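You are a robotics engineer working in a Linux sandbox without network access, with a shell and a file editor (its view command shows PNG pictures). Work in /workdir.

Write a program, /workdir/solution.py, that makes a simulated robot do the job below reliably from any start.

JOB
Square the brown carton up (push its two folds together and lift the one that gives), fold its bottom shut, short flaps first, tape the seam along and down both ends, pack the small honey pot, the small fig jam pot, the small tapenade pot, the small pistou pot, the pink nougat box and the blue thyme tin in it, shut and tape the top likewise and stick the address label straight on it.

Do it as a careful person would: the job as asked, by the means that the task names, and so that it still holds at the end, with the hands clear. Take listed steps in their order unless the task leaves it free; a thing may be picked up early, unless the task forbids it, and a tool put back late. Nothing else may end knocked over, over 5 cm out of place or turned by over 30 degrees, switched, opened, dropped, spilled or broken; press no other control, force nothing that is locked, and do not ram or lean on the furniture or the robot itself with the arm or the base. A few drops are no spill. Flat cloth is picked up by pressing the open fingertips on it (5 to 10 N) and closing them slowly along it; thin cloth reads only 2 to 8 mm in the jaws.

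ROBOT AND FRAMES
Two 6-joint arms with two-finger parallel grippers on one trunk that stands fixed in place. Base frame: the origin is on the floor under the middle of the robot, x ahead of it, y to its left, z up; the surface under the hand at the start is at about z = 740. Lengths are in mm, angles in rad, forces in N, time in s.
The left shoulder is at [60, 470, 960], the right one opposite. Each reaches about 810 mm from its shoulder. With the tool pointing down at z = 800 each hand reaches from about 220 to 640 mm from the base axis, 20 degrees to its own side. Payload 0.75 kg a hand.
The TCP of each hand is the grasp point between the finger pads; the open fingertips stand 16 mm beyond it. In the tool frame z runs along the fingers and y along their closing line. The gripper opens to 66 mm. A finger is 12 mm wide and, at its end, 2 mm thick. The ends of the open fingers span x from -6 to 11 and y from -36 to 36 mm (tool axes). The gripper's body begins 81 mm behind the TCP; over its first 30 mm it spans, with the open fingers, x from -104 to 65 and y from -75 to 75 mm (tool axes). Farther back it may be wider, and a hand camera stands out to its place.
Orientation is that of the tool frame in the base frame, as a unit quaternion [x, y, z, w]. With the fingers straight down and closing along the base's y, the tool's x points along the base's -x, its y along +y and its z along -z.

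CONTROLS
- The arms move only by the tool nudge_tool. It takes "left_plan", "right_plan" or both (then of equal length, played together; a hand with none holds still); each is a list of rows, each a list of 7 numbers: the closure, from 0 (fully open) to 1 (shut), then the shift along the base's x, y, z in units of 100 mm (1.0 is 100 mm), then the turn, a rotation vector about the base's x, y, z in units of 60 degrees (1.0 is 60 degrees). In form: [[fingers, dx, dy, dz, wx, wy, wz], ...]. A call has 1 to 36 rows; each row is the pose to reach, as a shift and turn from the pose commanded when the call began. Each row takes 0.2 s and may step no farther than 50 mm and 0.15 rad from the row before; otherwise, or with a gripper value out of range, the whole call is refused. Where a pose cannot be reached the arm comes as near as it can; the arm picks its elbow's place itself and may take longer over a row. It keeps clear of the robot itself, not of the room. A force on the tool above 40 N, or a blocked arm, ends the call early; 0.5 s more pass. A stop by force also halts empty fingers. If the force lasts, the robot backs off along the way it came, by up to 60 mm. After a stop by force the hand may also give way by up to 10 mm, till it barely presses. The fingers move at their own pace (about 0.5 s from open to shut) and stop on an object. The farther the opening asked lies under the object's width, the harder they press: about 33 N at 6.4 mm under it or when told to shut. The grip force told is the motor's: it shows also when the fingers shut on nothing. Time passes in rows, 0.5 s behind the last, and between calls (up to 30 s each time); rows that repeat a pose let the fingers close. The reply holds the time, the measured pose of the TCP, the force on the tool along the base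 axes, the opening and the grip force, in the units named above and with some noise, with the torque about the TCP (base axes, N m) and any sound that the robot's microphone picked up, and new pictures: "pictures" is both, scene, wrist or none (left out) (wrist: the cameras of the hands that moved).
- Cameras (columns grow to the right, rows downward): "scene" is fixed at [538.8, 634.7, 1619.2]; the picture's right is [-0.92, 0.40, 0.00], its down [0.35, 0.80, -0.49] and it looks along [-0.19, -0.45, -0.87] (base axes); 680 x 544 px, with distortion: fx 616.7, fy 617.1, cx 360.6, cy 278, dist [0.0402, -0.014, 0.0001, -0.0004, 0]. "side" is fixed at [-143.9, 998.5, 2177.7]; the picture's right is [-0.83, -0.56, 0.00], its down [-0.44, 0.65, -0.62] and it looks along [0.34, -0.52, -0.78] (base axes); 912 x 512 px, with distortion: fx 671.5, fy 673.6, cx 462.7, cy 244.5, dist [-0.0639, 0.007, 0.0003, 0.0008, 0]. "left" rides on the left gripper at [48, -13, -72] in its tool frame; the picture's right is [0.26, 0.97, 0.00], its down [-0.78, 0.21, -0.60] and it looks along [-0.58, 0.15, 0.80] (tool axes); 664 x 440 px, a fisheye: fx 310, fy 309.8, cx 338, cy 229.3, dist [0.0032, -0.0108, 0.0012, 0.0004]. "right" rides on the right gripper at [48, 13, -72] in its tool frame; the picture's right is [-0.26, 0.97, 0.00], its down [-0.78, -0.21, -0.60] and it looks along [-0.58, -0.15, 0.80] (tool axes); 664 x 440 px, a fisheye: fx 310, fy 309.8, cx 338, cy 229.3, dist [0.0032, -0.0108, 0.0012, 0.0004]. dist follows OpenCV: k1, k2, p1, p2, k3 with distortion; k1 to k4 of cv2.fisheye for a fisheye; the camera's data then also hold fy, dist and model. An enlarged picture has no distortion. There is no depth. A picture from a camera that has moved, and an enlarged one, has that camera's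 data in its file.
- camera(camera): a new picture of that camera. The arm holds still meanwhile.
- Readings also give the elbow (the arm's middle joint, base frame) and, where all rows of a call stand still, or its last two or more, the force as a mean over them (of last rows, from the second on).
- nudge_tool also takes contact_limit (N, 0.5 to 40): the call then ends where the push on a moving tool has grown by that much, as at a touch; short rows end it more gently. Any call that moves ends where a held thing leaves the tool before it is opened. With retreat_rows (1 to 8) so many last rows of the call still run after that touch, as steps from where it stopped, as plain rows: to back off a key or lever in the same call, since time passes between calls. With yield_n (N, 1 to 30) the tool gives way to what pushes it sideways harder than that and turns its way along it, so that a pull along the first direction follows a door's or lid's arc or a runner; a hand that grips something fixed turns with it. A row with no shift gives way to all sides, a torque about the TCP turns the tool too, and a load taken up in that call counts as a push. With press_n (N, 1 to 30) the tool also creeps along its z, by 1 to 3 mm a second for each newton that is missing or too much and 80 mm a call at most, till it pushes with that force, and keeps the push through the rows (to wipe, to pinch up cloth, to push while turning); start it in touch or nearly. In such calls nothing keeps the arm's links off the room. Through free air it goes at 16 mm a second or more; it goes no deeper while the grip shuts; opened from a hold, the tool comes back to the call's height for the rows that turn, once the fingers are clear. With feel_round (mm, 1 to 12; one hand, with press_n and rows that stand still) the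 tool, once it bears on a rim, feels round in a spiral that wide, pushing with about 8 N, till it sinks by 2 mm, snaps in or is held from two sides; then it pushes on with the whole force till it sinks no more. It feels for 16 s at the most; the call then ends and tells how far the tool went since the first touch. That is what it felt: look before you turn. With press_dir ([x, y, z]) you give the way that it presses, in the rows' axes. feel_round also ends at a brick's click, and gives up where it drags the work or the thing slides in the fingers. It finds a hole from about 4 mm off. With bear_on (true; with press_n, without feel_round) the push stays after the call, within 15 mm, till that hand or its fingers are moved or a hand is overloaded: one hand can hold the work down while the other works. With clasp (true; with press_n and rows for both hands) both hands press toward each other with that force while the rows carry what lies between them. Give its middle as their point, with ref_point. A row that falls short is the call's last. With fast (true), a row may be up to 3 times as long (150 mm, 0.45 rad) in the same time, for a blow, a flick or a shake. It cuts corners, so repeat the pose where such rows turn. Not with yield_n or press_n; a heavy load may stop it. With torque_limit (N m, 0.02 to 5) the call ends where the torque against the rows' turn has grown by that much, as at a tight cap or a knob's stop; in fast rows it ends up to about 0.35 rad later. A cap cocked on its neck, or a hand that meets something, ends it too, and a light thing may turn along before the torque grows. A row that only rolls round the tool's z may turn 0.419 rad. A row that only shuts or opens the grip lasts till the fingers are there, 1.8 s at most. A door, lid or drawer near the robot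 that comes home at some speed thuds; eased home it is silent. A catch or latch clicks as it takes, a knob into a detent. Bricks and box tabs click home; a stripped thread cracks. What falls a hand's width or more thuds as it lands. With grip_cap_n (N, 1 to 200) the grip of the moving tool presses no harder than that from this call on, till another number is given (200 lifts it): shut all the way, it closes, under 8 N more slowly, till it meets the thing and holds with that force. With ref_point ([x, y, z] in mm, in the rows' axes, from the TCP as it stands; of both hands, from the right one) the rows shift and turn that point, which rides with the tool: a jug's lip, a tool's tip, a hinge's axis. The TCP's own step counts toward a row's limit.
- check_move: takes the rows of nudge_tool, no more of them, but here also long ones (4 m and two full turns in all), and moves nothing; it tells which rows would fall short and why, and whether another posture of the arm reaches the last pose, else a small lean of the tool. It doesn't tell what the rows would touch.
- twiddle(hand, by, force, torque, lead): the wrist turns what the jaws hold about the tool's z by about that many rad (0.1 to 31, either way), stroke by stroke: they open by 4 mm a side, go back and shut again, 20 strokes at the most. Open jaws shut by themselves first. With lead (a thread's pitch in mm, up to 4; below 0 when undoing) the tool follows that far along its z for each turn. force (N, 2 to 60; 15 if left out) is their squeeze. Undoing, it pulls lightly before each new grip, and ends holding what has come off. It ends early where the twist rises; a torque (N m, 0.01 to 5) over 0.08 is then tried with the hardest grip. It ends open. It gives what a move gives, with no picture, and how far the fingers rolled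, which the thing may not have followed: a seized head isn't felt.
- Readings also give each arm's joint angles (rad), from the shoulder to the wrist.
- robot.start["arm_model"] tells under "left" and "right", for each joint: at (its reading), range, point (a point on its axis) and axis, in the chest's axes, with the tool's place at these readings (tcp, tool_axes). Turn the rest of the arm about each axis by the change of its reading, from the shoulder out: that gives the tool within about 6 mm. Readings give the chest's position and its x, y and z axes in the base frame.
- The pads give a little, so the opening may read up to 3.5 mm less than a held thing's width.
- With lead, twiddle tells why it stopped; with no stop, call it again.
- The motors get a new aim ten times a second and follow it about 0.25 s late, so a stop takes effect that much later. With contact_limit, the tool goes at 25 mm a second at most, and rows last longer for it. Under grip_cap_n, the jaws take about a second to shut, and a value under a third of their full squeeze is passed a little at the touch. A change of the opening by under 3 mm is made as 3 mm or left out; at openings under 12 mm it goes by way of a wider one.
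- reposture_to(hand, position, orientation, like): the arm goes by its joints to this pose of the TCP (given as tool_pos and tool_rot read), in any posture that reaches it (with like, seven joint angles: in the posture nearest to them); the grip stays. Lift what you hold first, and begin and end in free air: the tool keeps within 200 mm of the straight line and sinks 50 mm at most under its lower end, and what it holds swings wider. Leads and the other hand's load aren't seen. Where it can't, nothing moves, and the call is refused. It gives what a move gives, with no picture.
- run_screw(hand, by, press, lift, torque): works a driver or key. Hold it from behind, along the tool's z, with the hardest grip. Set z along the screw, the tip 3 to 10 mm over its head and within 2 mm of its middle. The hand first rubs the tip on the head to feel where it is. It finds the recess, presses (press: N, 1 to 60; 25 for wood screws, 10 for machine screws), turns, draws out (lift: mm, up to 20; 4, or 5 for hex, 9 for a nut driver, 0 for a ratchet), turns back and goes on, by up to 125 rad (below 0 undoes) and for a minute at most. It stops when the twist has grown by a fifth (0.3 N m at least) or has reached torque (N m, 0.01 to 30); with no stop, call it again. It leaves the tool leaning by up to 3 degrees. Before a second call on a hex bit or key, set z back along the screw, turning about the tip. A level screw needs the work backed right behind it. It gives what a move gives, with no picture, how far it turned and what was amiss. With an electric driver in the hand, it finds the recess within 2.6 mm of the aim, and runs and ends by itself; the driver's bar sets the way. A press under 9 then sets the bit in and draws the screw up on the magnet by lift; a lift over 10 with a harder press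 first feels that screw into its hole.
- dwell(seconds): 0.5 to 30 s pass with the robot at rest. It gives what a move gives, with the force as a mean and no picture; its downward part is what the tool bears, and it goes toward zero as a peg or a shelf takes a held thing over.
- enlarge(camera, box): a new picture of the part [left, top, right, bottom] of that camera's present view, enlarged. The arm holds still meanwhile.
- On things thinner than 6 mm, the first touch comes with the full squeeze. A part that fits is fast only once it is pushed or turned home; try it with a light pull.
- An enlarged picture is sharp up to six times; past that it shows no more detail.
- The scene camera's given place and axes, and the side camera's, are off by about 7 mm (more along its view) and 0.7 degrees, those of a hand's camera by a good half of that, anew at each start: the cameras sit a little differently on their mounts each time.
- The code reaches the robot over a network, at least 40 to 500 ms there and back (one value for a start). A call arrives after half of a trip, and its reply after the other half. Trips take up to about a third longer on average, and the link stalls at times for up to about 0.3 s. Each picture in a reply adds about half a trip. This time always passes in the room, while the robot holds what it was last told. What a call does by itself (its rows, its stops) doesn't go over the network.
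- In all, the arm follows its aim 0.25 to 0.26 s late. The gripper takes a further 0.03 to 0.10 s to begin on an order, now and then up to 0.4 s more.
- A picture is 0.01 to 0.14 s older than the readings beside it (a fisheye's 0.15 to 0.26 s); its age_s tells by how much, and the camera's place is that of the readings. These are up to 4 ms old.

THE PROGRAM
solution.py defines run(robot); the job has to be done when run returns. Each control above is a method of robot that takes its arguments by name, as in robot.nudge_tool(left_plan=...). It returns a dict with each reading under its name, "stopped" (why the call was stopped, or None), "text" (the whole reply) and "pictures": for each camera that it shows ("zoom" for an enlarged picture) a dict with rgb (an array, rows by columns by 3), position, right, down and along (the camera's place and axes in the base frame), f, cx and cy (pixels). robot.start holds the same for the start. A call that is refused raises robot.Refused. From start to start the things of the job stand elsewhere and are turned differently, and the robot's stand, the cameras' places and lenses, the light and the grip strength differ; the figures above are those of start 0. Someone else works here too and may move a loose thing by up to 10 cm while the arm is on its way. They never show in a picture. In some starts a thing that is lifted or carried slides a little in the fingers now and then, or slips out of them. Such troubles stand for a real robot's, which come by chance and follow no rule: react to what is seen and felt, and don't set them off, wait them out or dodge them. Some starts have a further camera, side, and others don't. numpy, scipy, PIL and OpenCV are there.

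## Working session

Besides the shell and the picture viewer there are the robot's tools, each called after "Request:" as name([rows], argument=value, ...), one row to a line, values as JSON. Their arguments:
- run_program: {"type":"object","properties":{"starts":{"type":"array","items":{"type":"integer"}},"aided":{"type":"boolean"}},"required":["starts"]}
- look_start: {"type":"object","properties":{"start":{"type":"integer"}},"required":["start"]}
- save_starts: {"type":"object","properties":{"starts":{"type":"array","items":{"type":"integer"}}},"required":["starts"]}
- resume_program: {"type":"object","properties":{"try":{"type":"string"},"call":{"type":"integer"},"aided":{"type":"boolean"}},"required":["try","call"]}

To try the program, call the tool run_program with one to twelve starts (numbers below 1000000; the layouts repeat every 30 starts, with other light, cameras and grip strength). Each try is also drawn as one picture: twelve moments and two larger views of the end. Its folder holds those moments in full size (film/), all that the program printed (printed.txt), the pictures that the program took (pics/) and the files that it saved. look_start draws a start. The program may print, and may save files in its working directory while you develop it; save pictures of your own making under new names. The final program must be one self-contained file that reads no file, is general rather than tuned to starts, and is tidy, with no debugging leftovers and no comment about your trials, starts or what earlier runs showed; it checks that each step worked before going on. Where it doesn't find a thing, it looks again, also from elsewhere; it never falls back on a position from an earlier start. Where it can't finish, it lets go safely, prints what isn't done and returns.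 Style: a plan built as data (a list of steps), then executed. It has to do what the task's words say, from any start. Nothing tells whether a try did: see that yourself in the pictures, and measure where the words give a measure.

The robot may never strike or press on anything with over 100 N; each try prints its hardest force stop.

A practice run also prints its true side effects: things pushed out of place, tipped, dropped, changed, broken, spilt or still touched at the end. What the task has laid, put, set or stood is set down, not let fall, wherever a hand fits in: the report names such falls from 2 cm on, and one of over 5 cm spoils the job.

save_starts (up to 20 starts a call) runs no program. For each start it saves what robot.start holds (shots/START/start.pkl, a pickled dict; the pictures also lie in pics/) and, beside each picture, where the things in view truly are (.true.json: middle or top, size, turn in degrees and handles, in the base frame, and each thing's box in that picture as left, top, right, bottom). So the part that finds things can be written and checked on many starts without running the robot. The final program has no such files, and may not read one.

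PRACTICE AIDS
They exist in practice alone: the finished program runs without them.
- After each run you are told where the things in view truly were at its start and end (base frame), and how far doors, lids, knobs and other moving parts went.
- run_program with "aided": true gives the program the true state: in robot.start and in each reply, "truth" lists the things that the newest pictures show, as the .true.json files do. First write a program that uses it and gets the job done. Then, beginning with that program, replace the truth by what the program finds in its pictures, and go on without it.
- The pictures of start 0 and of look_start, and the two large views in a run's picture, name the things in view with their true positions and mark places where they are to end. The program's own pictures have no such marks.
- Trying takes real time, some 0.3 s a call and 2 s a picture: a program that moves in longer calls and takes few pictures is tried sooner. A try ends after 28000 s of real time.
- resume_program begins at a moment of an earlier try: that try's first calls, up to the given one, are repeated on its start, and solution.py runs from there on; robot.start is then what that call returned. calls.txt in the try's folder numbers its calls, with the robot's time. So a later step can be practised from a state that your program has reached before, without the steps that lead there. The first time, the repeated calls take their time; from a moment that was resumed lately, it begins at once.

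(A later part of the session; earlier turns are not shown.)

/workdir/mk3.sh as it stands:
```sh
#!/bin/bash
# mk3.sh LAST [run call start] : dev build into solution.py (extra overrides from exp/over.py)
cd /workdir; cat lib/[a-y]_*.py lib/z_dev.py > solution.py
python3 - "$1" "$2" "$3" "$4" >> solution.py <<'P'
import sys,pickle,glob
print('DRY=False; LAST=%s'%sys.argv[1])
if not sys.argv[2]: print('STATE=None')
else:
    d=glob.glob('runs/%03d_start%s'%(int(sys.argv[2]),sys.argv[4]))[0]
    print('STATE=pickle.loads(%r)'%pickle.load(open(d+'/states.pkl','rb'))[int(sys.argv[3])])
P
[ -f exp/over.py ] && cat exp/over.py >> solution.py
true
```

```bash
cd /workdir && cat lib/h_plan.py lib/i_run.py lib/z_dev.py lib/c_rig.py
```

```text
# ---------------------------------------------------------------- the plan

def both(*row):
    return {'left': row, 'right': row}


PLAN = [
    ('find the flat carton', 'calibrate', {}),
    ('find the goods, the tape gun and the label', 'survey', {}),
    ('slide the flat carton clear', 'slide_flat', {}),
    ('square the carton up', 'square', {}),
    ('stand it on its top', 'tip', dict(place=vec(410, 30), axes=rot(Z, 90), contact=(0, -40, 0))),
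    ('fold the short bottom flaps', 'fold_short', dict(most=128, tilts=both(45, 45, 38, 16), lean=both(0, 0, 0, 0), aside=both(0, 0, 0, 0))),
    ('turn the seam away from the robot', 'swing', dict(place=vec(402, -48))),
    ('fold the long bottom flaps', 'fold_long', dict(tilt=75, most=82, eye=1)),
    ('take the tape gun', 'take_gun', {}),
    ('tape the bottom', 'tape', dict(pitch=38)),
    ('put the tape gun back', 'put_gun', {}),
    ('turn to the top', 'other_end', {}),
    ('lay the carton on its end wall', 'tip', dict(place=vec(390, 0), axes=rot(Y, 90), contact=(-40, 0, -15))),
    ('stand it on its bottom', 'tip', dict(place=vec(392, 28), axes=EYE3, contact=(-45, 0, 30))),
    ('push it toward the goods', 'shove', dict(hand='right', place=vec(398, 75))),
    ('pack the honey pot', 'pack', dict(name='honey pot', spot=(65, -31), grips=[(342, 21, -8)])),
    ('pack the fig jam pot', 'pack', dict(name='fig jam pot', spot=(65, 31), grips=[(30, 24, 4)])),
    ('pack the tapenade pot', 'pack', dict(name='tapenade pot', spot=(7, -33), grips=[(150, -18, 12)])),
    ('pack the pistou pot', 'pack', dict(name='pistou pot', spot=(7, 33), grips=[(210, -18, -12)])),
    ('pack the nougat box', 'pack', dict(name='nougat box', spot=(-62, -27), grips=[(180, 9, 12), (0, -30, -10)])),
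    ('pack the thyme tin', 'pack', dict(name='thyme tin', spot=(-62, 27), grips=[(180, 9, -12), (0, -30, 10)])),
    ('fold the short top flaps', 'fold_short', dict(most=112, tilts={'left': (0, -3, 0, 6), 'right': (35, 37, 36, 32)},
                                                    lean={'left': (20, 10, 3, 3), 'right': (20, 15, 7, 7)},
                                                    aside={'left': (15, -8, -4, -4), 'right': (-20, -10, -7, -7)})),
    ('push the carton toward the tape gun', 'shove', dict(hand='left', place=vec(398, -28))),
    ('fold the long top flaps', 'fold_long', dict(tilt=60, most=61, eye=-1)),
    ('take the tape gun', 'take_gun', {}),
    ('tape the top', 'tape', dict(pitch=42)),
    ('put the tape gun back', 'put_gun', {}),
    ('stick the label on', 'stick_label', {}),
    ('take the hands away', 'park', dict(hands=HANDS)),
]


def run(robot):
    job = Job(robot)
    for k, step in enumerate(PLAN):
        if not job.attempt(*step):
            job.give_up()
            print('Not done:', '; '.join(title for title, _, _ in PLAN[k:]))
            return
    print('The carton is packed, taped and labelled.')

import pickle, time, traceback
np.set_printoptions(precision=1, suppress=True, linewidth=200)
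V = vec
def I(a): return str(np.round(np.array(a, float)).astype(int).tolist()).replace(' ', '')
class Dev(Job):
    def __init__(s, robot):
        s.n = 0; s.log = {}; s.metas = {}; s.top = False; s.gauge = np.zeros(3); s.step = 0; s.known = {}; s.tag = ''; s.trace = []
        Job.__init__(s, robot); s.note({})
        if STATE:
            arms = STATE.pop('arms'); s.__dict__.update(STATE)
            for h in HANDS: s.arms[h].__dict__.update(arms[h])
            s.note({})
    def note(s, r):
        Job.note(s, r); T = s.last.get('truth') or []
        s.now = {t['name']: t for t in (T['things'] if isinstance(T, dict) else T)}; s.known.update(s.now)
    def call(s, name, **k):
        r = Job.call(s, name, **k); s.n += 1
        extra = [l for l in r['text'].split('\n') if l and not l.startswith(('stops so far', 'stopped in', 'clock', 'left_', 'right_', 'chest', 'left joints', 'right joints'))]
        s.trace.append(dict(n=s.n, step=s.step, name=name, t=s.last['clock'], extra=extra, truth=s.now, goal={h: a.goal for h, a in s.arms.items()}, lag={h: s.lag(h) for h in HANDS}, pose={h: a.pose() for h, a in s.arms.items()}, gap={h: a.gap for h, a in s.arms.items()}, force={h: s.last[h + '_ft_force'] for h in HANDS}, torque={h: s.last[h + '_ft_torque'] for h in HANDS}, rlag=s.lag('right', -GUN_HOLD @ GUN_GRIP), grasp={h: s.last[h + '_grasp_force'] for h in HANDS}))
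        if r['stopped']: print(f'#{s.n} STOPPED', end=' ')
        return r
    def go(s, *a, **k):
        Job.go(s, *a, **k); s.trace[-1].update(lag={h: s.lag(h) for h in HANDS}, rlag=s.lag('right', -GUN_HOLD @ GUN_GRIP))
    def save(s):
        s.log[s.n] = pickle.dumps({**{k: v for k, v in s.__dict__.items() if k not in ('robot', 'guesses', 'last', 'log', 'metas', 'trace', 'arms', 'carton', 'now')}, 'carton': s.carton and s.carton.__dict__, 'arms': {h: a.__dict__ for h, a in s.arms.items()}})
        if not DRY: pickle.dump(s.log, open('states.pkl', 'wb')); pickle.dump(s.metas, open('metas.pkl', 'wb')); pickle.dump(s.trace, open('trace.pkl', 'wb'))
    def view(s, hand):
        s.call('dwell', seconds=.5); pic = s.call('camera', camera=hand)['pictures'][hand]
        s.metas[s.n] = dict(h=hand, tag=s.tag, step=s.step, pic={k: v for k, v in pic.items() if k != 'rgb'}, truth=s.now, gauge=s.gauge, top=s.top, flat=s.flat, gun=s.gun, label=s.label, goods=dict(s.goods),
                            carton=s.carton and dict(s.carton.__dict__), **{k: {h: getattr(a, k) for h, a in s.arms.items()} for k in ('q', 'gap', 'errors', 'cargo', 'grip')})
        return None if DRY else View(s.arms[hand], s.arms[OTHER[hand]], pic)
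    def watch(s, rows):
        if not DRY: return
        Qs = {h: s.arms[h].follow(rows[h], s.arms[h].q) for h in rows}
        for h, Q in Qs.items():
            a = s.arms[h]; gap = 66 * (1 - rows[h][-1][2]) if not len(a.cargo) else 30; w = {}
            if ((Q < LIMITS[:, 0] + .03) | (Q > LIMITS[:, 1] - .03)).any() or abs(Q[:, 4]).min() < .25 or Q[:, 2].min() < .72 or abs(np.diff(Q, axis=0, prepend=a.q[None])).max() > .5: NEAR.append((s.step, h[0], 'LIMIT', int(np.degrees(min(np.minimum(Q - LIMITS[:, 0], LIMITS[:, 1] - Q).min(), abs(Q[:, 4]).min() - .25, Q[:, 2].min() - .72))), s.n, I(np.degrees(Q[[0, -1]]))))
            for name, bs in s.things.items():
                if name not in SKIP and name != PLAN[s.step][2].get('name') and (name, PLAN[s.step][1]) != ('gun', 'take_gun'):
                    d = a.room(Q, bs, gap).min()
                    if d < 8: NEAR.append((s.step, h[0], name, round(d), s.n, ''))
            o = OTHER[h]; d = min(a.room(Q[k:k + 1], s.arms[o].boxes(Qs[o][k] if o in Qs else None), gap).min() for k in range(0, len(Q), 2))
            if d < 12 and PLAN[s.step][1] != 'tape': NEAR.append((s.step, h[0], 'arm', round(d), s.n, ''))
    # ---- truth in the calibrated frame
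    def point(s, p): return rot(Z, s.gauge[2]) @ V(*p) + V(*s.gauge[:2], 0)
    def place(s, name, turn=0, off=(0, 0, 0)):
        t = s.known[name]; a = t['yaw'] + turn + s.gauge[2]; return V(*(s.point(t['centre']) + rot(Z, a) @ off)[:2], a)
    def true_carton(s, k):
        ends = ('top', 'bottom') if s.top else ('bottom', 'top'); W = dict(left='front', right='back', far='right' if s.top else 'left', near='left' if s.top else 'right'); T = s.now
        def make(x): return k.but(k.middle[:2] + x[:2], rot(Z, x[2]) @ k.axes, x[3])
        def res(x):
            c = make(x); r = [x / 1000]
            for n, w in W.items():
                t = T.get('brown carton' + (f' {w} wall' if w != 'front' else ''))
                if t: r.append(c.wall(n)[0] - s.point(t['centre']))
                for e, end in zip((1, -1), ends):
                    t = T.get(f'brown carton {w} {end} flap')
                    if t: r.append(c.flap(n, 0, e)[0] - s.point(t['pivot']))
            return np.concatenate(r)
        o = least_squares(res, np.zeros(4)); c = make(o.x)
        return c.but(**{n: T[f'brown carton {w} {ends[0]} flap']['now'] for n, w in W.items() if f'brown carton {w} {ends[0]} flap' in T}), o.x, abs(o.fun).max(), len(o.fun) // 3 - 1
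    def calibrate(s):
        if DRY:
            s.things['unknown'] = []; s.flat = s.place('brown carton', 90); s.things['carton'] = flat_boxes(s.flat); return
        s.tag = 'cal'; Job.calibrate(s)
        if not s.known: return
        t = s.place('brown carton', 90); s.gauge[2] = s.flat[2] - t[2]; s.gauge[:2] = s.flat[:2] - s.point(V(*t[:2], 0))[:2]
    def look(s, hand, *a):
        s.tag = 'look'; return Job.look(s, hand, *a)
    def other_end(s): Job.other_end(s); s.top = True
    def true_good(s, n):
        name = [m for m in s.known if n in m][0]; t = s.known[name]; p = s.place(name, 90 * (t['size'][0] < t['size'][1])); p[2] *= GOODS[n] is not POT; return p
def noted(tag, *args):
    if not DRY: m = G.metas[G.n]; m['tag'] = tag; m.setdefault('asked', []).append((tag, *args))
def near(p, place, span): return p if (abs(p - place)[:2] <= np.broadcast_to(span, 3)[:2]).all() else None
REAL = dict(flat=place_flat, carton=place_carton, gun=place_gun, label=place_label, good=place_good, tape=is_taped)
def report(what, f, name, true, lim=(5, 5, 2.5)):
    if f is None: print(f'({what} unseen #{G.n})', end=' ')
    elif any(name in n for n in G.now):
        e = f - true(); e[2] = wrap(e[2], 180)
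        if (abs(e) > lim).any(): print(f'({what} err {I(e)} #{G.n})', end=' ')
    return f
def place_flat(view, place):
    noted('flat', place)
    return place if DRY else report('flat', REAL['flat'](view, place), 'carton back wall', lambda: G.place('brown carton', 90))
def place_carton(view, carton):
    noted('carton')
    if DRY: return carton
    c = REAL['carton'](view, carton)
    if c is None: print(f'(carton unseen #{G.n})', end=' '); return c
    d = np.r_[(c.middle - carton.middle)[:2], np.degrees(logm(c.axes @ carton.axes.T))[2], c.skew, [c.flaps[n] - carton.flaps[n] for n in FLAPS]]
    if (abs(d) > (20, 20, 5, 8, 9, 9, 6, 6)).any(): print(f'(carton off {I(d)})', end=' ')
    if G.now:
        t, x, r, n = G.true_carton(c); e = np.r_[-x[:3], c.skew - x[3], [c.flaps[n] - t.flaps[n] for n in FLAPS]]
        if n > 2 and (r > 6 or (abs(e) > (5, 6.5, 2.2, 4, 9, 9, 7, 7)).any()): print(f'(carton err {I(e)} res {r:.0f} #{G.n})', end=' ')
    return c
def place_gun(view, place, span):
    noted('gun', place, span)
    if not DRY: return report('gun', REAL['gun'](view, place, span), 'tape gun', lambda: G.place('red tape gun', 0, (141.5, -50.5, 0)), (8, 8, 2.5))
    if 'red tape gun' not in G.known: G.known['red tape gun'] = dict(centre=V(*G.known['address label']['centre']) + (-52 - 40 * (SN % 3 - 1), -141, 0), yaw=0)
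    return G.place('red tape gun', 0, (141.5, -50.5, 0))
def place_label(view, place, span, level=LABEL_TOP):
    noted('label', place, span, level)
    if DRY: return G.place('address label', 90) if level == LABEL_TOP else place
    f = report('label', REAL['label'](view, place, span, level), 'address label', lambda: G.place('address label', 90))
    if level != LABEL_TOP and f is not None: print('label', I(f - place), end=' ')
    return f
def place_good(view, name, place, span, foot):
    noted('good', name, place, span, foot)
    if DRY: return V(*place[:2], 0) if foot != BOARD else G.true_good(name)
    f = REAL['good'](view, name, place, span, foot)
    if f is None and span > 50 and name != PLAN[G.step][2].get('name'): return f
    if f is not None and foot != BOARD and norm(f[:2] - place[:2]) > 8: print(f'(in {I(f[:2] - place[:2])})', end=' ')
    return report(name, f, name, lambda: G.true_good(name), (5, 5, 4))
def is_taped(view, carton, part):
    noted('tape', part); ok = DRY or REAL['tape'](view, carton, part)
    if not ok: print(f'({part} unseen #{G.n})', end=' ')
    return ok
NEAR = []; SKIP = ('carton', 'table')
def run(robot):
    global G
    G = g = Dev(robot)
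    if isinstance(g.carton, dict): k = Carton((0, 0), EYE3); k.__dict__.update(g.carton); g.carton = k
    if STATE and 'holding' not in STATE: g.holding = PLAN[g.step][1] in ('take_gun', 'tape')
    try:
        for g.step in range(g.step, min(LAST + 1, len(PLAN))):
            g.save(); print(f'{g.step}#{g.n}', end=' ')
            if not g.attempt(*PLAN[g.step]):
                print('\nDRY TROUBLE' if DRY else 'GAVE UP', g.step, g.n); g.give_up(); g.n += .5; return
        g.step += 1; print(f'[end] #{g.n} {g.last["clock"]:.0f}s')
    finally: g.save()

# ---------------------------------------------------------------- moving both arms

class Rig:
    """Moves the arms by their true poses. A waypoint is (position, axes[, closure[, push]]); None keeps a part as it is."""

    def __init__(self, robot):
        self.robot, self.last = robot, {}
        self.arms = {h: Arm(h) for h in HANDS}
        self.things = {'table': [box((150, -1000, 600), (1100, 1000, TABLE))],
                       'stand': [box((-200, -620, 700), (165, 620, 833)), box((-290, -60, 833), (-180, 60, 1700))],
                       'shoulders': [box((-65, -65, -127), (65, 65, 30), arm.shoulder) for arm in self.arms.values()],
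                       'card': [box((650, -400, TABLE), (900, 200, 1050))]}
        self.note(robot.start)
        self.forget_goals(HANDS)

    def note(self, reply):
        self.last.update(reply)
        for h, arm in self.arms.items():
            R = Rotation.from_quat(self.last[h + '_tool_rot']).as_matrix()
            arm.q = arm.read_joints(vec(*self.last[h + '_tool_pos']), R, np.delete(self.last[h + '_joint angles'], 2))
            arm.gap = self.last[h + '_finger_gap']

    def call(self, name, **args):
        try:
            reply = getattr(self.robot, name)(**args)
        except self.robot.Refused as why:
            raise Trouble(f'{name} was refused: {why}')
        self.note(reply)
        return reply

    def move(self, name, ends, **args):
        """Call a control that takes the hands to these commanded poses. Notes a stop, and a load that has left the fingers."""
        gaps, stopped = {h: self.arms[h].gap for h in ends}, self.call(name, **args)['stopped']
        for h, command in ends.items():
            self.arms[h].command = command
        if stopped:
            self.call('dwell', seconds=1)
            self.forget_goals(ends)
            for h in ends:
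                if self.arms[h].gap < gaps[h] - 8:
                    self.arms[h].unload()
            raise Trouble(f'a move was stopped: {stopped}')

    def forget_goals(self, hands):
        for h in hands:
            arm = self.arms[h]
            arm.command, arm.goal, arm.push = arm.read_pose(arm.q), arm.pose(), NO_PUSH

    def obstacles(self, hand=None, but=()):
        boxes = [b for name, boxes in self.things.items() if name not in but for b in boxes]
        return boxes + (self.arms[OTHER[hand]].boxes() if hand else [])

    def ease(self, hand, poses, but=()):
        """How well a hand can follow these poses: 0 at best, less the nearer it gets to things or to its joints' ends."""
        arm = self.arms[hand]
        try:
            Q = arm.follow(poses, arm.posture_for(poses))
        except Trouble:
            return -99
        room = arm.room(Q, self.obstacles(but=('table', *but)), 66 * (1 - poses[0][2])).min()
        margins = vec(np.minimum(Q - LIMITS[:, 0], LIMITS[:, 1] - Q).min(), abs(Q[:, 4]).min(), Q[:, 2].min() - .45,
                      1.7 - abs(np.diff(Q, axis=0, prepend=Q[:1])).max(), room / 40)
        return -(np.maximum(0, .4 - margins) ** 2).sum()

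    def travel(self, hand, *poses, wrist=None):
        """Go round everything to the first pose, in a posture that suits the others too."""
        arm, grip = self.arms[hand], poses[0][2]
        if grip > arm.grip:
            self.go(**{hand: (None, None, grip)})
        arm.sense[:], arm.trim[:] = 0, 0
        goal = arm.posture_for(poses) if wrist is None else arm.joints(*poses[0][:2])[wrist]
        way = arm.route(goal, self.obstacles(hand))
        while way:
            p = arm.pose(np.linspace(arm.q, way[0], 15))[0]
            if norm(p - np.linspace(p[0], p[-1], 15)).max() > 130 or p[:, 2].min() < min(p[0, 2], p[-1, 2]) - 30:
                way.insert(0, (arm.q + way[0]) / 2)
                continue
            q = arm.lead(way.pop(0))
            p, R = arm.read_pose(q)
            self.move('reposture_to', {hand: (p, R)}, hand=hand, position=p.tolist(),
                      orientation=Rotation.from_matrix(R).as_quat().tolist(), like=np.insert(q, 2, 0).tolist())
            arm.goal, arm.push = arm.pose(), NO_PUSH
        arm.goal = poses[0][:2]
        if grip < arm.grip:
            self.go(**{hand: (None, None, grip)})

    def rows(self, ways, step, turn, start='goal'):
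        """Cut the hands' waypoints into rows that are played together."""
        now = {h: (*getattr(self.arms[h], start), self.arms[h].grip, self.arms[h].push) for h in ways}
        rows = {h: [] for h in ways}
        for k in range(max(map(len, ways.values()))):
            to, turns, n = {}, {}, 1
            for h, way in ways.items():
                w = (*way[min(k, len(way) - 1)], None, None)
                to[h] = tuple(old if new is None else new for old, new in zip(now[h], w))
                turns[h] = logm(to[h][1] @ now[h][1].T)
                n = max(n, norm(to[h][0] - now[h][0]) / step, np.degrees(norm(turns[h])) / turn, norm(to[h][3] - now[h][3]) / 3)
            for h in ways:
                (p, R, _, push), n = now[h], np.ceil(n)
                rows[h] += [(p + (to[h][0] - p) * t, expm(turns[h] * t) @ R, to[h][2], push + (to[h][3] - push) * t)
                            for t in np.arange(1, n + 1) / n]
            now = to
        return rows

    def go(self, step=25, turn=6, hold=0, limits=None, **ways):
        """Move through waypoints on straight lines."""
        rows = self.rows({h: w if isinstance(w, list) else [w] for h, w in ways.items()}, step, turn)
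        commands = {}
        for h in ways:
            arm, commands[h] = self.arms[h], []
            rows[h] += rows[h][-1:] * hold
            q = arm.joints(*arm.goal, arm.q)
            for p, R, grip, push in rows[h]:
                q, old = arm.joints(p, R, q), q
                arm.sense = np.clip(arm.sense + (q - old) / np.radians(.04), -1, 1)
                commands[h].append((*arm.read_pose(arm.lead(q, push)), grip))
        self.watch(rows)
        commands = self.rows(commands, 48, 8.3, 'command')
        for first in range(0, len(commands[h]), 36):
            plans, ends = {}, {}
            for h in ways:
                arm, part = self.arms[h], commands[h][first:first + 36]
                plans[h + '_plan'] = [[float(grip), *((p - arm.command[0]) / 100).tolist(),
                                       *(logm(R @ arm.command[1].T) / np.radians(60)).tolist()] for p, R, grip, _ in part]
                ends[h], arm.grip = part[-1][:2], part[-1][2]
            self.move('nudge_tool', ends, **plans, **(limits or {}))
        for h in ways:
            self.arms[h].goal, self.arms[h].push = rows[h][-1][:2], rows[h][-1][3]

    def watch(self, rows):
        pass

    def shift(self, hand, by, grip=None, **options):
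        self.go(**{hand: (self.arms[hand].goal[0] + by, None, grip, NO_PUSH)}, **options)

    def lag(self, hand, point=(0, 0, 0)):
        """Where a point of the tool is, from where it was sent: a hand that meets something stays behind."""
        (p, R), (goal, axes) = self.arms[hand].pose(), self.arms[hand].goal
        return p - goal + (R - axes) @ point

    def withdraw(self, hand):
        """Let go of anything but a load, and draw the hand back along its fingers or upward till it is clear."""
        arm, boxes, options = self.arms[hand], self.obstacles(hand), []
        p, R = arm.pose()
        squeezing = not len(arm.cargo) and arm.gap > 66 * (1 - arm.grip) + 1
        self.go(**{hand: (p, R, max(0, 1 - (arm.gap + 12) / 66) if squeezing else arm.grip, NO_PUSH)}, hold=2)
        for way in (-R[:, 2], unit(1.01 * Z - R[:, 2]), Z):
            poses, room = [], []
            while len(poses) < 12 and (not room or room[-1] < 35):
                pose = (p + 20 * way * len(poses), R)
                try:
                    room.append(arm.room(arm.follow([pose], arm.q), boxes).min())
                except Trouble:
                    break
                poses.append(pose)
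            options.append((min(room[1:] or room) + min(room[-1], 35) - len(room) / 4, poses[-1]))
        self.go(**{hand: max(options, key=lambda o: o[0])[1]}, step=12)

    def settle(self, *hands):
        """Take out what the hands are off their goals in free air."""
        for h in hands:
            arm = self.arms[h]
            arm.trim += .8 * (arm.q - arm.joints(*arm.goal, arm.q))
        self.go(**{h: (None, None) for h in hands})
```

```bash
cd /workdir && cat lib/f_eyes.py lib/d_things.py
```

```text
# ---------------------------------------------------------------- finding things

def flat_edges():
    """The outline of the flat carton's upper layer, with the slots between its flaps."""
    half = [(42, 105.4), (42, 102.3), (138.5, 102.3), (138.5, -82.2), (48, -82.2), (48, -88.3), (142.3, -88.3),
            (142.3, -292.7), (45.5, -292.7), (45.5, -295.5)]
    return polygon([(x, y, TABLE + np.interp(y, (-85, 105), (13.5, 7))) for x, y in [(-x, y) for x, y in half] + half[::-1]], 8)


def finger_edges():
    """The two edges that the hand's camera sees of each open finger, in the tool's frame."""
    t = np.linspace(.12, 1, 14)[:, None]
    lines = (vec(4.96, 29.98, 12), vec(-4.14, 32.35, -14), -X - Y), (vec(11.6, 31.16, 12), vec(17.14, 41.55, -14), X + Y)
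    return np.concatenate([np.stack([a + (b - a) * t, unit(b - a) + 0 * t, out + 0 * t]) * [1, s, 1] for a, b, out in lines for s in (-1, 1)], 1)


FLAT_EDGES, FINGER_EDGES = flat_edges(), finger_edges()
ARM_SPREAD = vec(1, 1, 1, 2, 2, 4, 4, 4, 4, .4, .4, .4, .4, .4, .4, .2, .2, .2)


def fit_camera(view, camera, edges, like, spread):
    """Shift and turn a camera until the edges lie on those in its picture. Gives the change and the match."""
    view, found = copy.copy(view), []

    def nudged(x):
        return camera[0] + x[:3], expm(np.radians(x[3:])) @ camera[1]

    def measure(x, reach):
        view.camera = nudged(x)
        found.append(Match(view, edges, like, reach))
        return lambda x: found[-1].misfit(edges[0], nudged(x))

    x = refine(np.zeros(6), spread, measure, (25, 18, 12, 8, 5, 3, 3))
    return x, found[-1]


def camera_mount(views):
    """How a hand's camera is off its given place, from where it sees the open fingers."""
    view = copy.copy(views[0])
    view.rgb, view.free = np.mean([v.rgb for v in views], 0), np.ones_like(view.free)
    return fit_camera(view, view.mount, FINGER_EDGES, dark, vec(2.6, 2.6, 2.6, .15, .15, .15))[0]


def find_flat(view, place, span):
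    """The flat carton's rough place, and its outline in this picture."""
    place, _ = search([view], FLAT_EDGES, brown, place, span, 14)
    return place, fit_camera(view, view.camera, moved(FLAT_EDGES, place), brown, vec(20, 20, 20, 4, 4, 4))[1]


def calibration(matches, mounts, place):
    """The errors of both arms and the flat carton's place that explain all views of it, and each view's misfit."""
    def misfits(x):
        points, errors = moved(FLAT_EDGES, x[36:])[0], dict(zip(HANDS, (x[:18], x[18:36])))
        return [m.misfit(points, m.view.pose(errors[m.view.arm.name])) for m in matches]

    x = np.r_[np.zeros(12), mounts['left'], np.zeros(12), mounts['right'], place]
    x = refine(x, np.r_[ARM_SPREAD, ARM_SPREAD, 50, 50, 20], lambda *_: lambda x: np.concatenate(misfits(x)), (200, 60, 20, 6, 3, 3))
    return dict(zip(HANDS, (x[:18], x[18:36]))), x[36:], np.array([np.median(abs(r)) for r in misfits(x)])


# Views of the flat carton that tell the joints' errors apart: azimuth, elevation, distance, roll, wrist posture.
CALIBRATION_VIEWS = [(140, 55, 260, 150, 0), (200, 35, 390, 90, 0), (110, 40, 340, 120, 0), (120, 45, 390, 15, 0),
                     (130, 35, 410, -105, 1), (90, 40, 390, 165, 1), (80, 35, 400, -75, 1)]


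class Eyes(Rig):
    """Takes the hands' cameras to where they see things, and keeps what is known of these."""

    def __init__(self, robot):
        super().__init__(robot)
        self.flat = self.carton = self.gun = self.label = None
        self.goods, self.packed, self.guesses = {}, {}, []

    def viewpoint(self, hand, point, azimuth, elevation, distance, roll, pitch=24):
        """The pose from which a hand's camera looks at a point; the azimuth runs from ahead round the hand's own side."""
        s = SIDE[hand]
        away = vec(cos(elevation) * cos(azimuth), s * cos(elevation) * sin(azimuth), sin(elevation))
        R = aim(-away, Z) @ rot(Z, roll * s) @ rot(Y, pitch)
        return point + away * distance - R @ vec(48, 0, -72), R, 0

    def view(self, hand):
        self.call('dwell', seconds=.5)
        return View(self.arms[hand], self.arms[OTHER[hand]], self.call('camera', camera=hand)['pictures'][hand])

    def look(self, hand, point, azimuth, elevation, distance):
        """A view of a point from about this direction, from a place that is easy to get to."""
        arm, options = self.arms[hand], []
        for a, e, roll in product((0, -20, 20, -45, 45), (0, -12, 12, -24), range(0, 360, 30)):
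            pose = self.viewpoint(hand, point, azimuth + a, elevation + e, distance, roll, 18)
            try:
                postures = arm.joints(*pose[:2])
            except Trouble:
                continue
            options += [(abs(a) / 30 + abs(e) / 12 + abs(sin(roll)) / 2 + norm(q - arm.q) / 2, wrist, q, pose) for wrist, q in enumerate(postures)
                        if (q > LIMITS[:, 0] + .15).all() and (q < LIMITS[:, 1] - .15).all() and abs(q[4]) > .3 and .75 < q[2] < 2.6]
        boxes = self.obstacles(hand)
        for _, wrist, q, pose in sorted(options, key=lambda o: o[0]):
            if arm.room(q[None], boxes, 66).min() > 28:
                self.travel(hand, pose, wrist=wrist)
                return self.view(hand)
        raise Trouble(f'the {hand} hand has no place to look from')

    def find(self, what, measure, hand, point, azimuth, elevation, distance):
        """Look from one direction after another till measure makes something of a view."""
        for turn, rise, farther in ((0, 0, 1), (-55, -10, 1.1), (50, -15, 1.1), (0, 15, 1.4), (-80, -25, 1.4)):
            try:
                found = measure(self.look(hand, point, azimuth + turn, min(elevation + rise, 88), distance * farther))
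            except Trouble:
                continue
            if found is not None:
                return found
        raise Trouble(f'{what} is not to be seen')

    def calibrate(self):
        """Find the flat carton and use it as the target that shows how the arms' readings are off."""
        self.things['unknown'] = [box((150, -1000, TABLE), (1100, 1000, TABLE + 90))]
        place, span = vec(420, 95, 5), (110, 110, 30)
        place, _ = find_flat(self.view('right'), place, span)
        matches, mounts = [], {}
        for hand in HANDS[::-1]:
            views = []
            for *where, wrist in CALIBRATION_VIEWS:
                origin, axes = frame(place)
                try:
                    self.travel(hand, self.viewpoint(hand, origin - 95 * axes[:, 1], *where), wrist=wrist)
                except Trouble:
                    continue
                views.append(self.view(hand))
                match = find_flat(views[-1], place, (110, 110, 30))[1]
                if match.share > .45:
                    matches.append(match)
            if sum(m.view.arm.name == hand for m in matches) < 4:
                raise Trouble(f'the {hand} camera did not see the flat carton')
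            mounts[hand] = camera_mount(views)
            self.travel(hand, self.viewpoint(hand, vec(450, 380 * SIDE[hand], 770), 180, 75, 300, 180))
        errors, self.flat, misfits = calibration(matches, mounts, place)
        if np.sort(misfits)[-2] > 1.6:
            raise Trouble('the views of the flat carton disagree')
        for hand, arm in self.arms.items():
            arm.errors = errors[hand]
            arm.goal = arm.pose()
        self.things['carton'] = flat_boxes(self.flat)

    def survey(self):
        """Find the label on its feeder, the tape gun, and the goods on their board."""
        self.label = self.find('the label', lambda view: place_label(view, vec(500, -290, 0), (130, 110, 35)), 'right', vec(500, -285, LABEL_TOP), 180, 70, 420)
        self.things['feeder'] = feeder_boxes(self.label)
        self.see_gun(self.label + vec(80, -190, 0), (110, 80, 35), 380)
        for name in GOODS:
            if name not in self.goods:
                self.see_good(name, np.mean([*self.goods.values()], 0) if self.goods else vec(430, 410, 0), 420)
        middle, size, turn = cv2.minAreaRect(np.float32([place[:2] for place in self.goods.values()]))
        half = vec(*size) / 2 + 45
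        self.things['board'] = [box((*-half, 0), (*half, BOARD - TABLE), *frame((*middle, turn)))]
        del self.things['unknown']

    def expect(self, carton):
        self.carton, self.things['carton'] = carton, carton.boxes()
        return carton

    def see_flat(self):
        origin, axes = frame(self.flat)
        self.flat = self.find('the flat carton', lambda view: place_flat(view, self.flat), 'right', origin - 95 * axes[:, 1], 150, 58, 330)
        self.things['carton'] = flat_boxes(self.flat)
        return self.flat

    def see_carton(self, hand):
        point = vec(*self.carton.middle[:2], (TABLE + max(b[0][2] for b in self.carton.boxes()) + 55) / 2)

        def measure(view):
            return next(filter(None, (place_carton(view, guess) for guess in [self.carton, *self.guesses])), None)

        self.expect(self.find('the carton', measure, hand, point, 125, 50, 420))
        self.guesses = []
        return self.carton

    def see_gun(self, place, span, distance):
        origin, axes = frame(place, GUN_LEVEL)
        self.gun = self.find('the tape gun', lambda view: place_gun(view, place, span), 'right', origin + axes @ vec(-160, 40, 0), 150, 65, distance)
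        self.things['gun'] = gun_boxes(self.gun)

    def see_good(self, name, place, distance):
        """Find one of the goods near a place, and note where the others are that are not packed yet."""
        def measure(view):
            seen = {other: place_good(view, other, self.goods.get(other, place), 120 if other in self.goods else 200, BOARD)
                    for other in GOODS if other not in self.packed}
            for other, found in seen.items():
                if found is not None:
                    self.goods[other], self.things[other] = found, [good_box(other, found)]
            return seen[name]

        return self.find(f'the {name}', measure, 'left', vec(*place[:2], BOARD + 30), 170, 70, distance)

# ---------------------------------------------------------------- the things

LONG, WIDE, FLAP, CARD = 105.0, 95.0, 96.0, 3.5  # half the inner length and width, flap length, thickness of the card
RIM, SHORT_RIM = 45.5, 42.0  # creases of the long and the short flaps, from the walls' middle
FLAPS = ('far', 'near', 'left', 'right')
LYING = rot(Y, -90) @ rot(Z, 90)  # on its left wall, with its bottom toward the robot
DOWN = aim(-Z, -X)


class Carton:
    """The carton at rest on the table. Its x runs along the seam and its z to the end that is worked on, whose flaps
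    are bent in by the angles upper; those of the other end are open or shut. Skew is its angle out of square."""

    def __init__(self, place, axes, upper=(0, 0, 0, 0), lower=0, skew=0):
        self.axes, self.flaps, self.lower, self.skew = axes, dict(zip(FLAPS, upper)), lower, skew
        self.middle = np.zeros(3)
        self.middle = vec(*place[:2], TABLE - min(c[2] - abs(A[2]) @ half for c, A, half in self.boxes()))

    def but(self, place=None, axes=None, skew=None, **flaps):
        return Carton(self.middle if place is None else place, self.axes if axes is None else axes,
                      {**self.flaps, **flaps}.values(), self.lower, self.skew if skew is None else skew)

    def at(self, *p):
        return self.middle + self.axes @ vec(*p)

    def wall(self, name):
        """A wall's middle, its axes (level, upward, outward) and its half sizes."""
        lean, s = vec(sin(self.skew), cos(self.skew), 0), 1 if name in ('far', 'left') else -1
        middle, out, half = (LONG * X, vec(lean[1], -lean[0], 0), (WIDE, SHORT_RIM)) if name in FLAPS[:2] else (WIDE * lean, Y, (LONG, RIM))
        axes = np.array([vec(-out[1], out[0], 0) * s, Z, out * s]).T
        return self.at(*s * (middle + out * CARD / 2)), self.axes @ axes, vec(*half, CARD / 2)

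    def flap(self, name, angle=None, end=1):
        """The middle of a flap's crease and its axes: along the crease, along the flap, outward."""
        middle, axes, half = self.wall(name)
        axes = axes * [end, end, 1]
        return middle + axes[:, 1] * half[1], axes @ hinge(0, -np.radians(self.flaps[name] if angle is None else angle))

    def boxes(self):
        parts = [self.wall(name) for name in FLAPS]
        for name, (_, _, half) in zip(FLAPS, parts[:4]):
            for crease, axes in (self.flap(name), self.flap(name, self.lower, -1)):
                parts.append((crease + axes[:, 1] * FLAP / 2, axes, vec(half[0] - 3, FLAP / 2, CARD / 2)))
        return parts


def frame(place, z=TABLE):
    """Origin and axes of a level thing at a place (x, y, heading)."""
    return vec(place[0], place[1], z), rot(Z, place[2])


def flat_boxes(place):
    """The flat carton; its place is that of the wall that lies on the table between y = -105 and 105."""
    return [box((-142, -295, 0), (142, 105, 14), *frame(place))]


# The label's place is its middle, with its free end toward -x.
LABEL_TOP, LABEL_HALF = TABLE + 75, (55, 46)


def feeder_boxes(place):
    return [box((-31, -60, -75), (87, 60, 0), *frame(place, LABEL_TOP)), box((-55, -46, -2), (55, 46, 0), *frame(place, LABEL_TOP))]


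# The gun's frame: origin in the roller's middle, x from the handle to the roller, y to the blade's side, z up as it lies.
GUN_LEVEL, GUN_HOLD = TABLE + 29, vec(-198, 33.5, -5)
GUN_GRIP = aim(-cos(20) * Z - sin(20) * X, -X)
GUN_BOXES = [box((-162, 3, -25), (-52, 113, 29)), box((-295, 21, -16), (-167, 46, 16)), box((-178, 10, -29), (-60, 66, -26)),
             box((-60, -8, -29), (12, 27, 25))]
RING = np.array([[cos(a), sin(a), 0] for a in range(0, 360, 10)])
GUN_RIM = np.vstack([RING * 55 + vec(-107, 58, z) for z in (-25, 25)] + [RING * 12 + z * Z for z in (-27, 25)]
                    + [[(-178, 74, -29), (-178, 18, -29), (-10, -4, -29), (-12, 25.5, 25), (-12, 25.5, -27)]]
                    + [[(-295, y, z) for y in (21, 46) for z in (-16, 16)]])


def gun_boxes(place):
    origin, axes = frame(place, GUN_LEVEL)
    return [(origin + axes @ middle, axes, half) for middle, _, half in GUN_BOXES]


POT = vec(49, 49, 42)
GOODS = {'honey pot': POT, 'fig jam pot': POT, 'tapenade pot': POT, 'pistou pot': POT,
         'nougat box': vec(70, 40, 28), 'thyme tin': vec(62, 45, 34)}
BOARD = TABLE + 8


def good_box(name, place, foot=BOARD):
    half = GOODS[name] * (.45 if GOODS[name] is POT else .5)
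    return box((-half[0], -half[1], 0), (half[0], half[1], GOODS[name][2]), *frame(place, foot))
```

```bash
cd /workdir && ./mk3.sh 99 && python3 -c "import ast;ast.parse(open('solution.py').read())"
```

```text
(no output)
```

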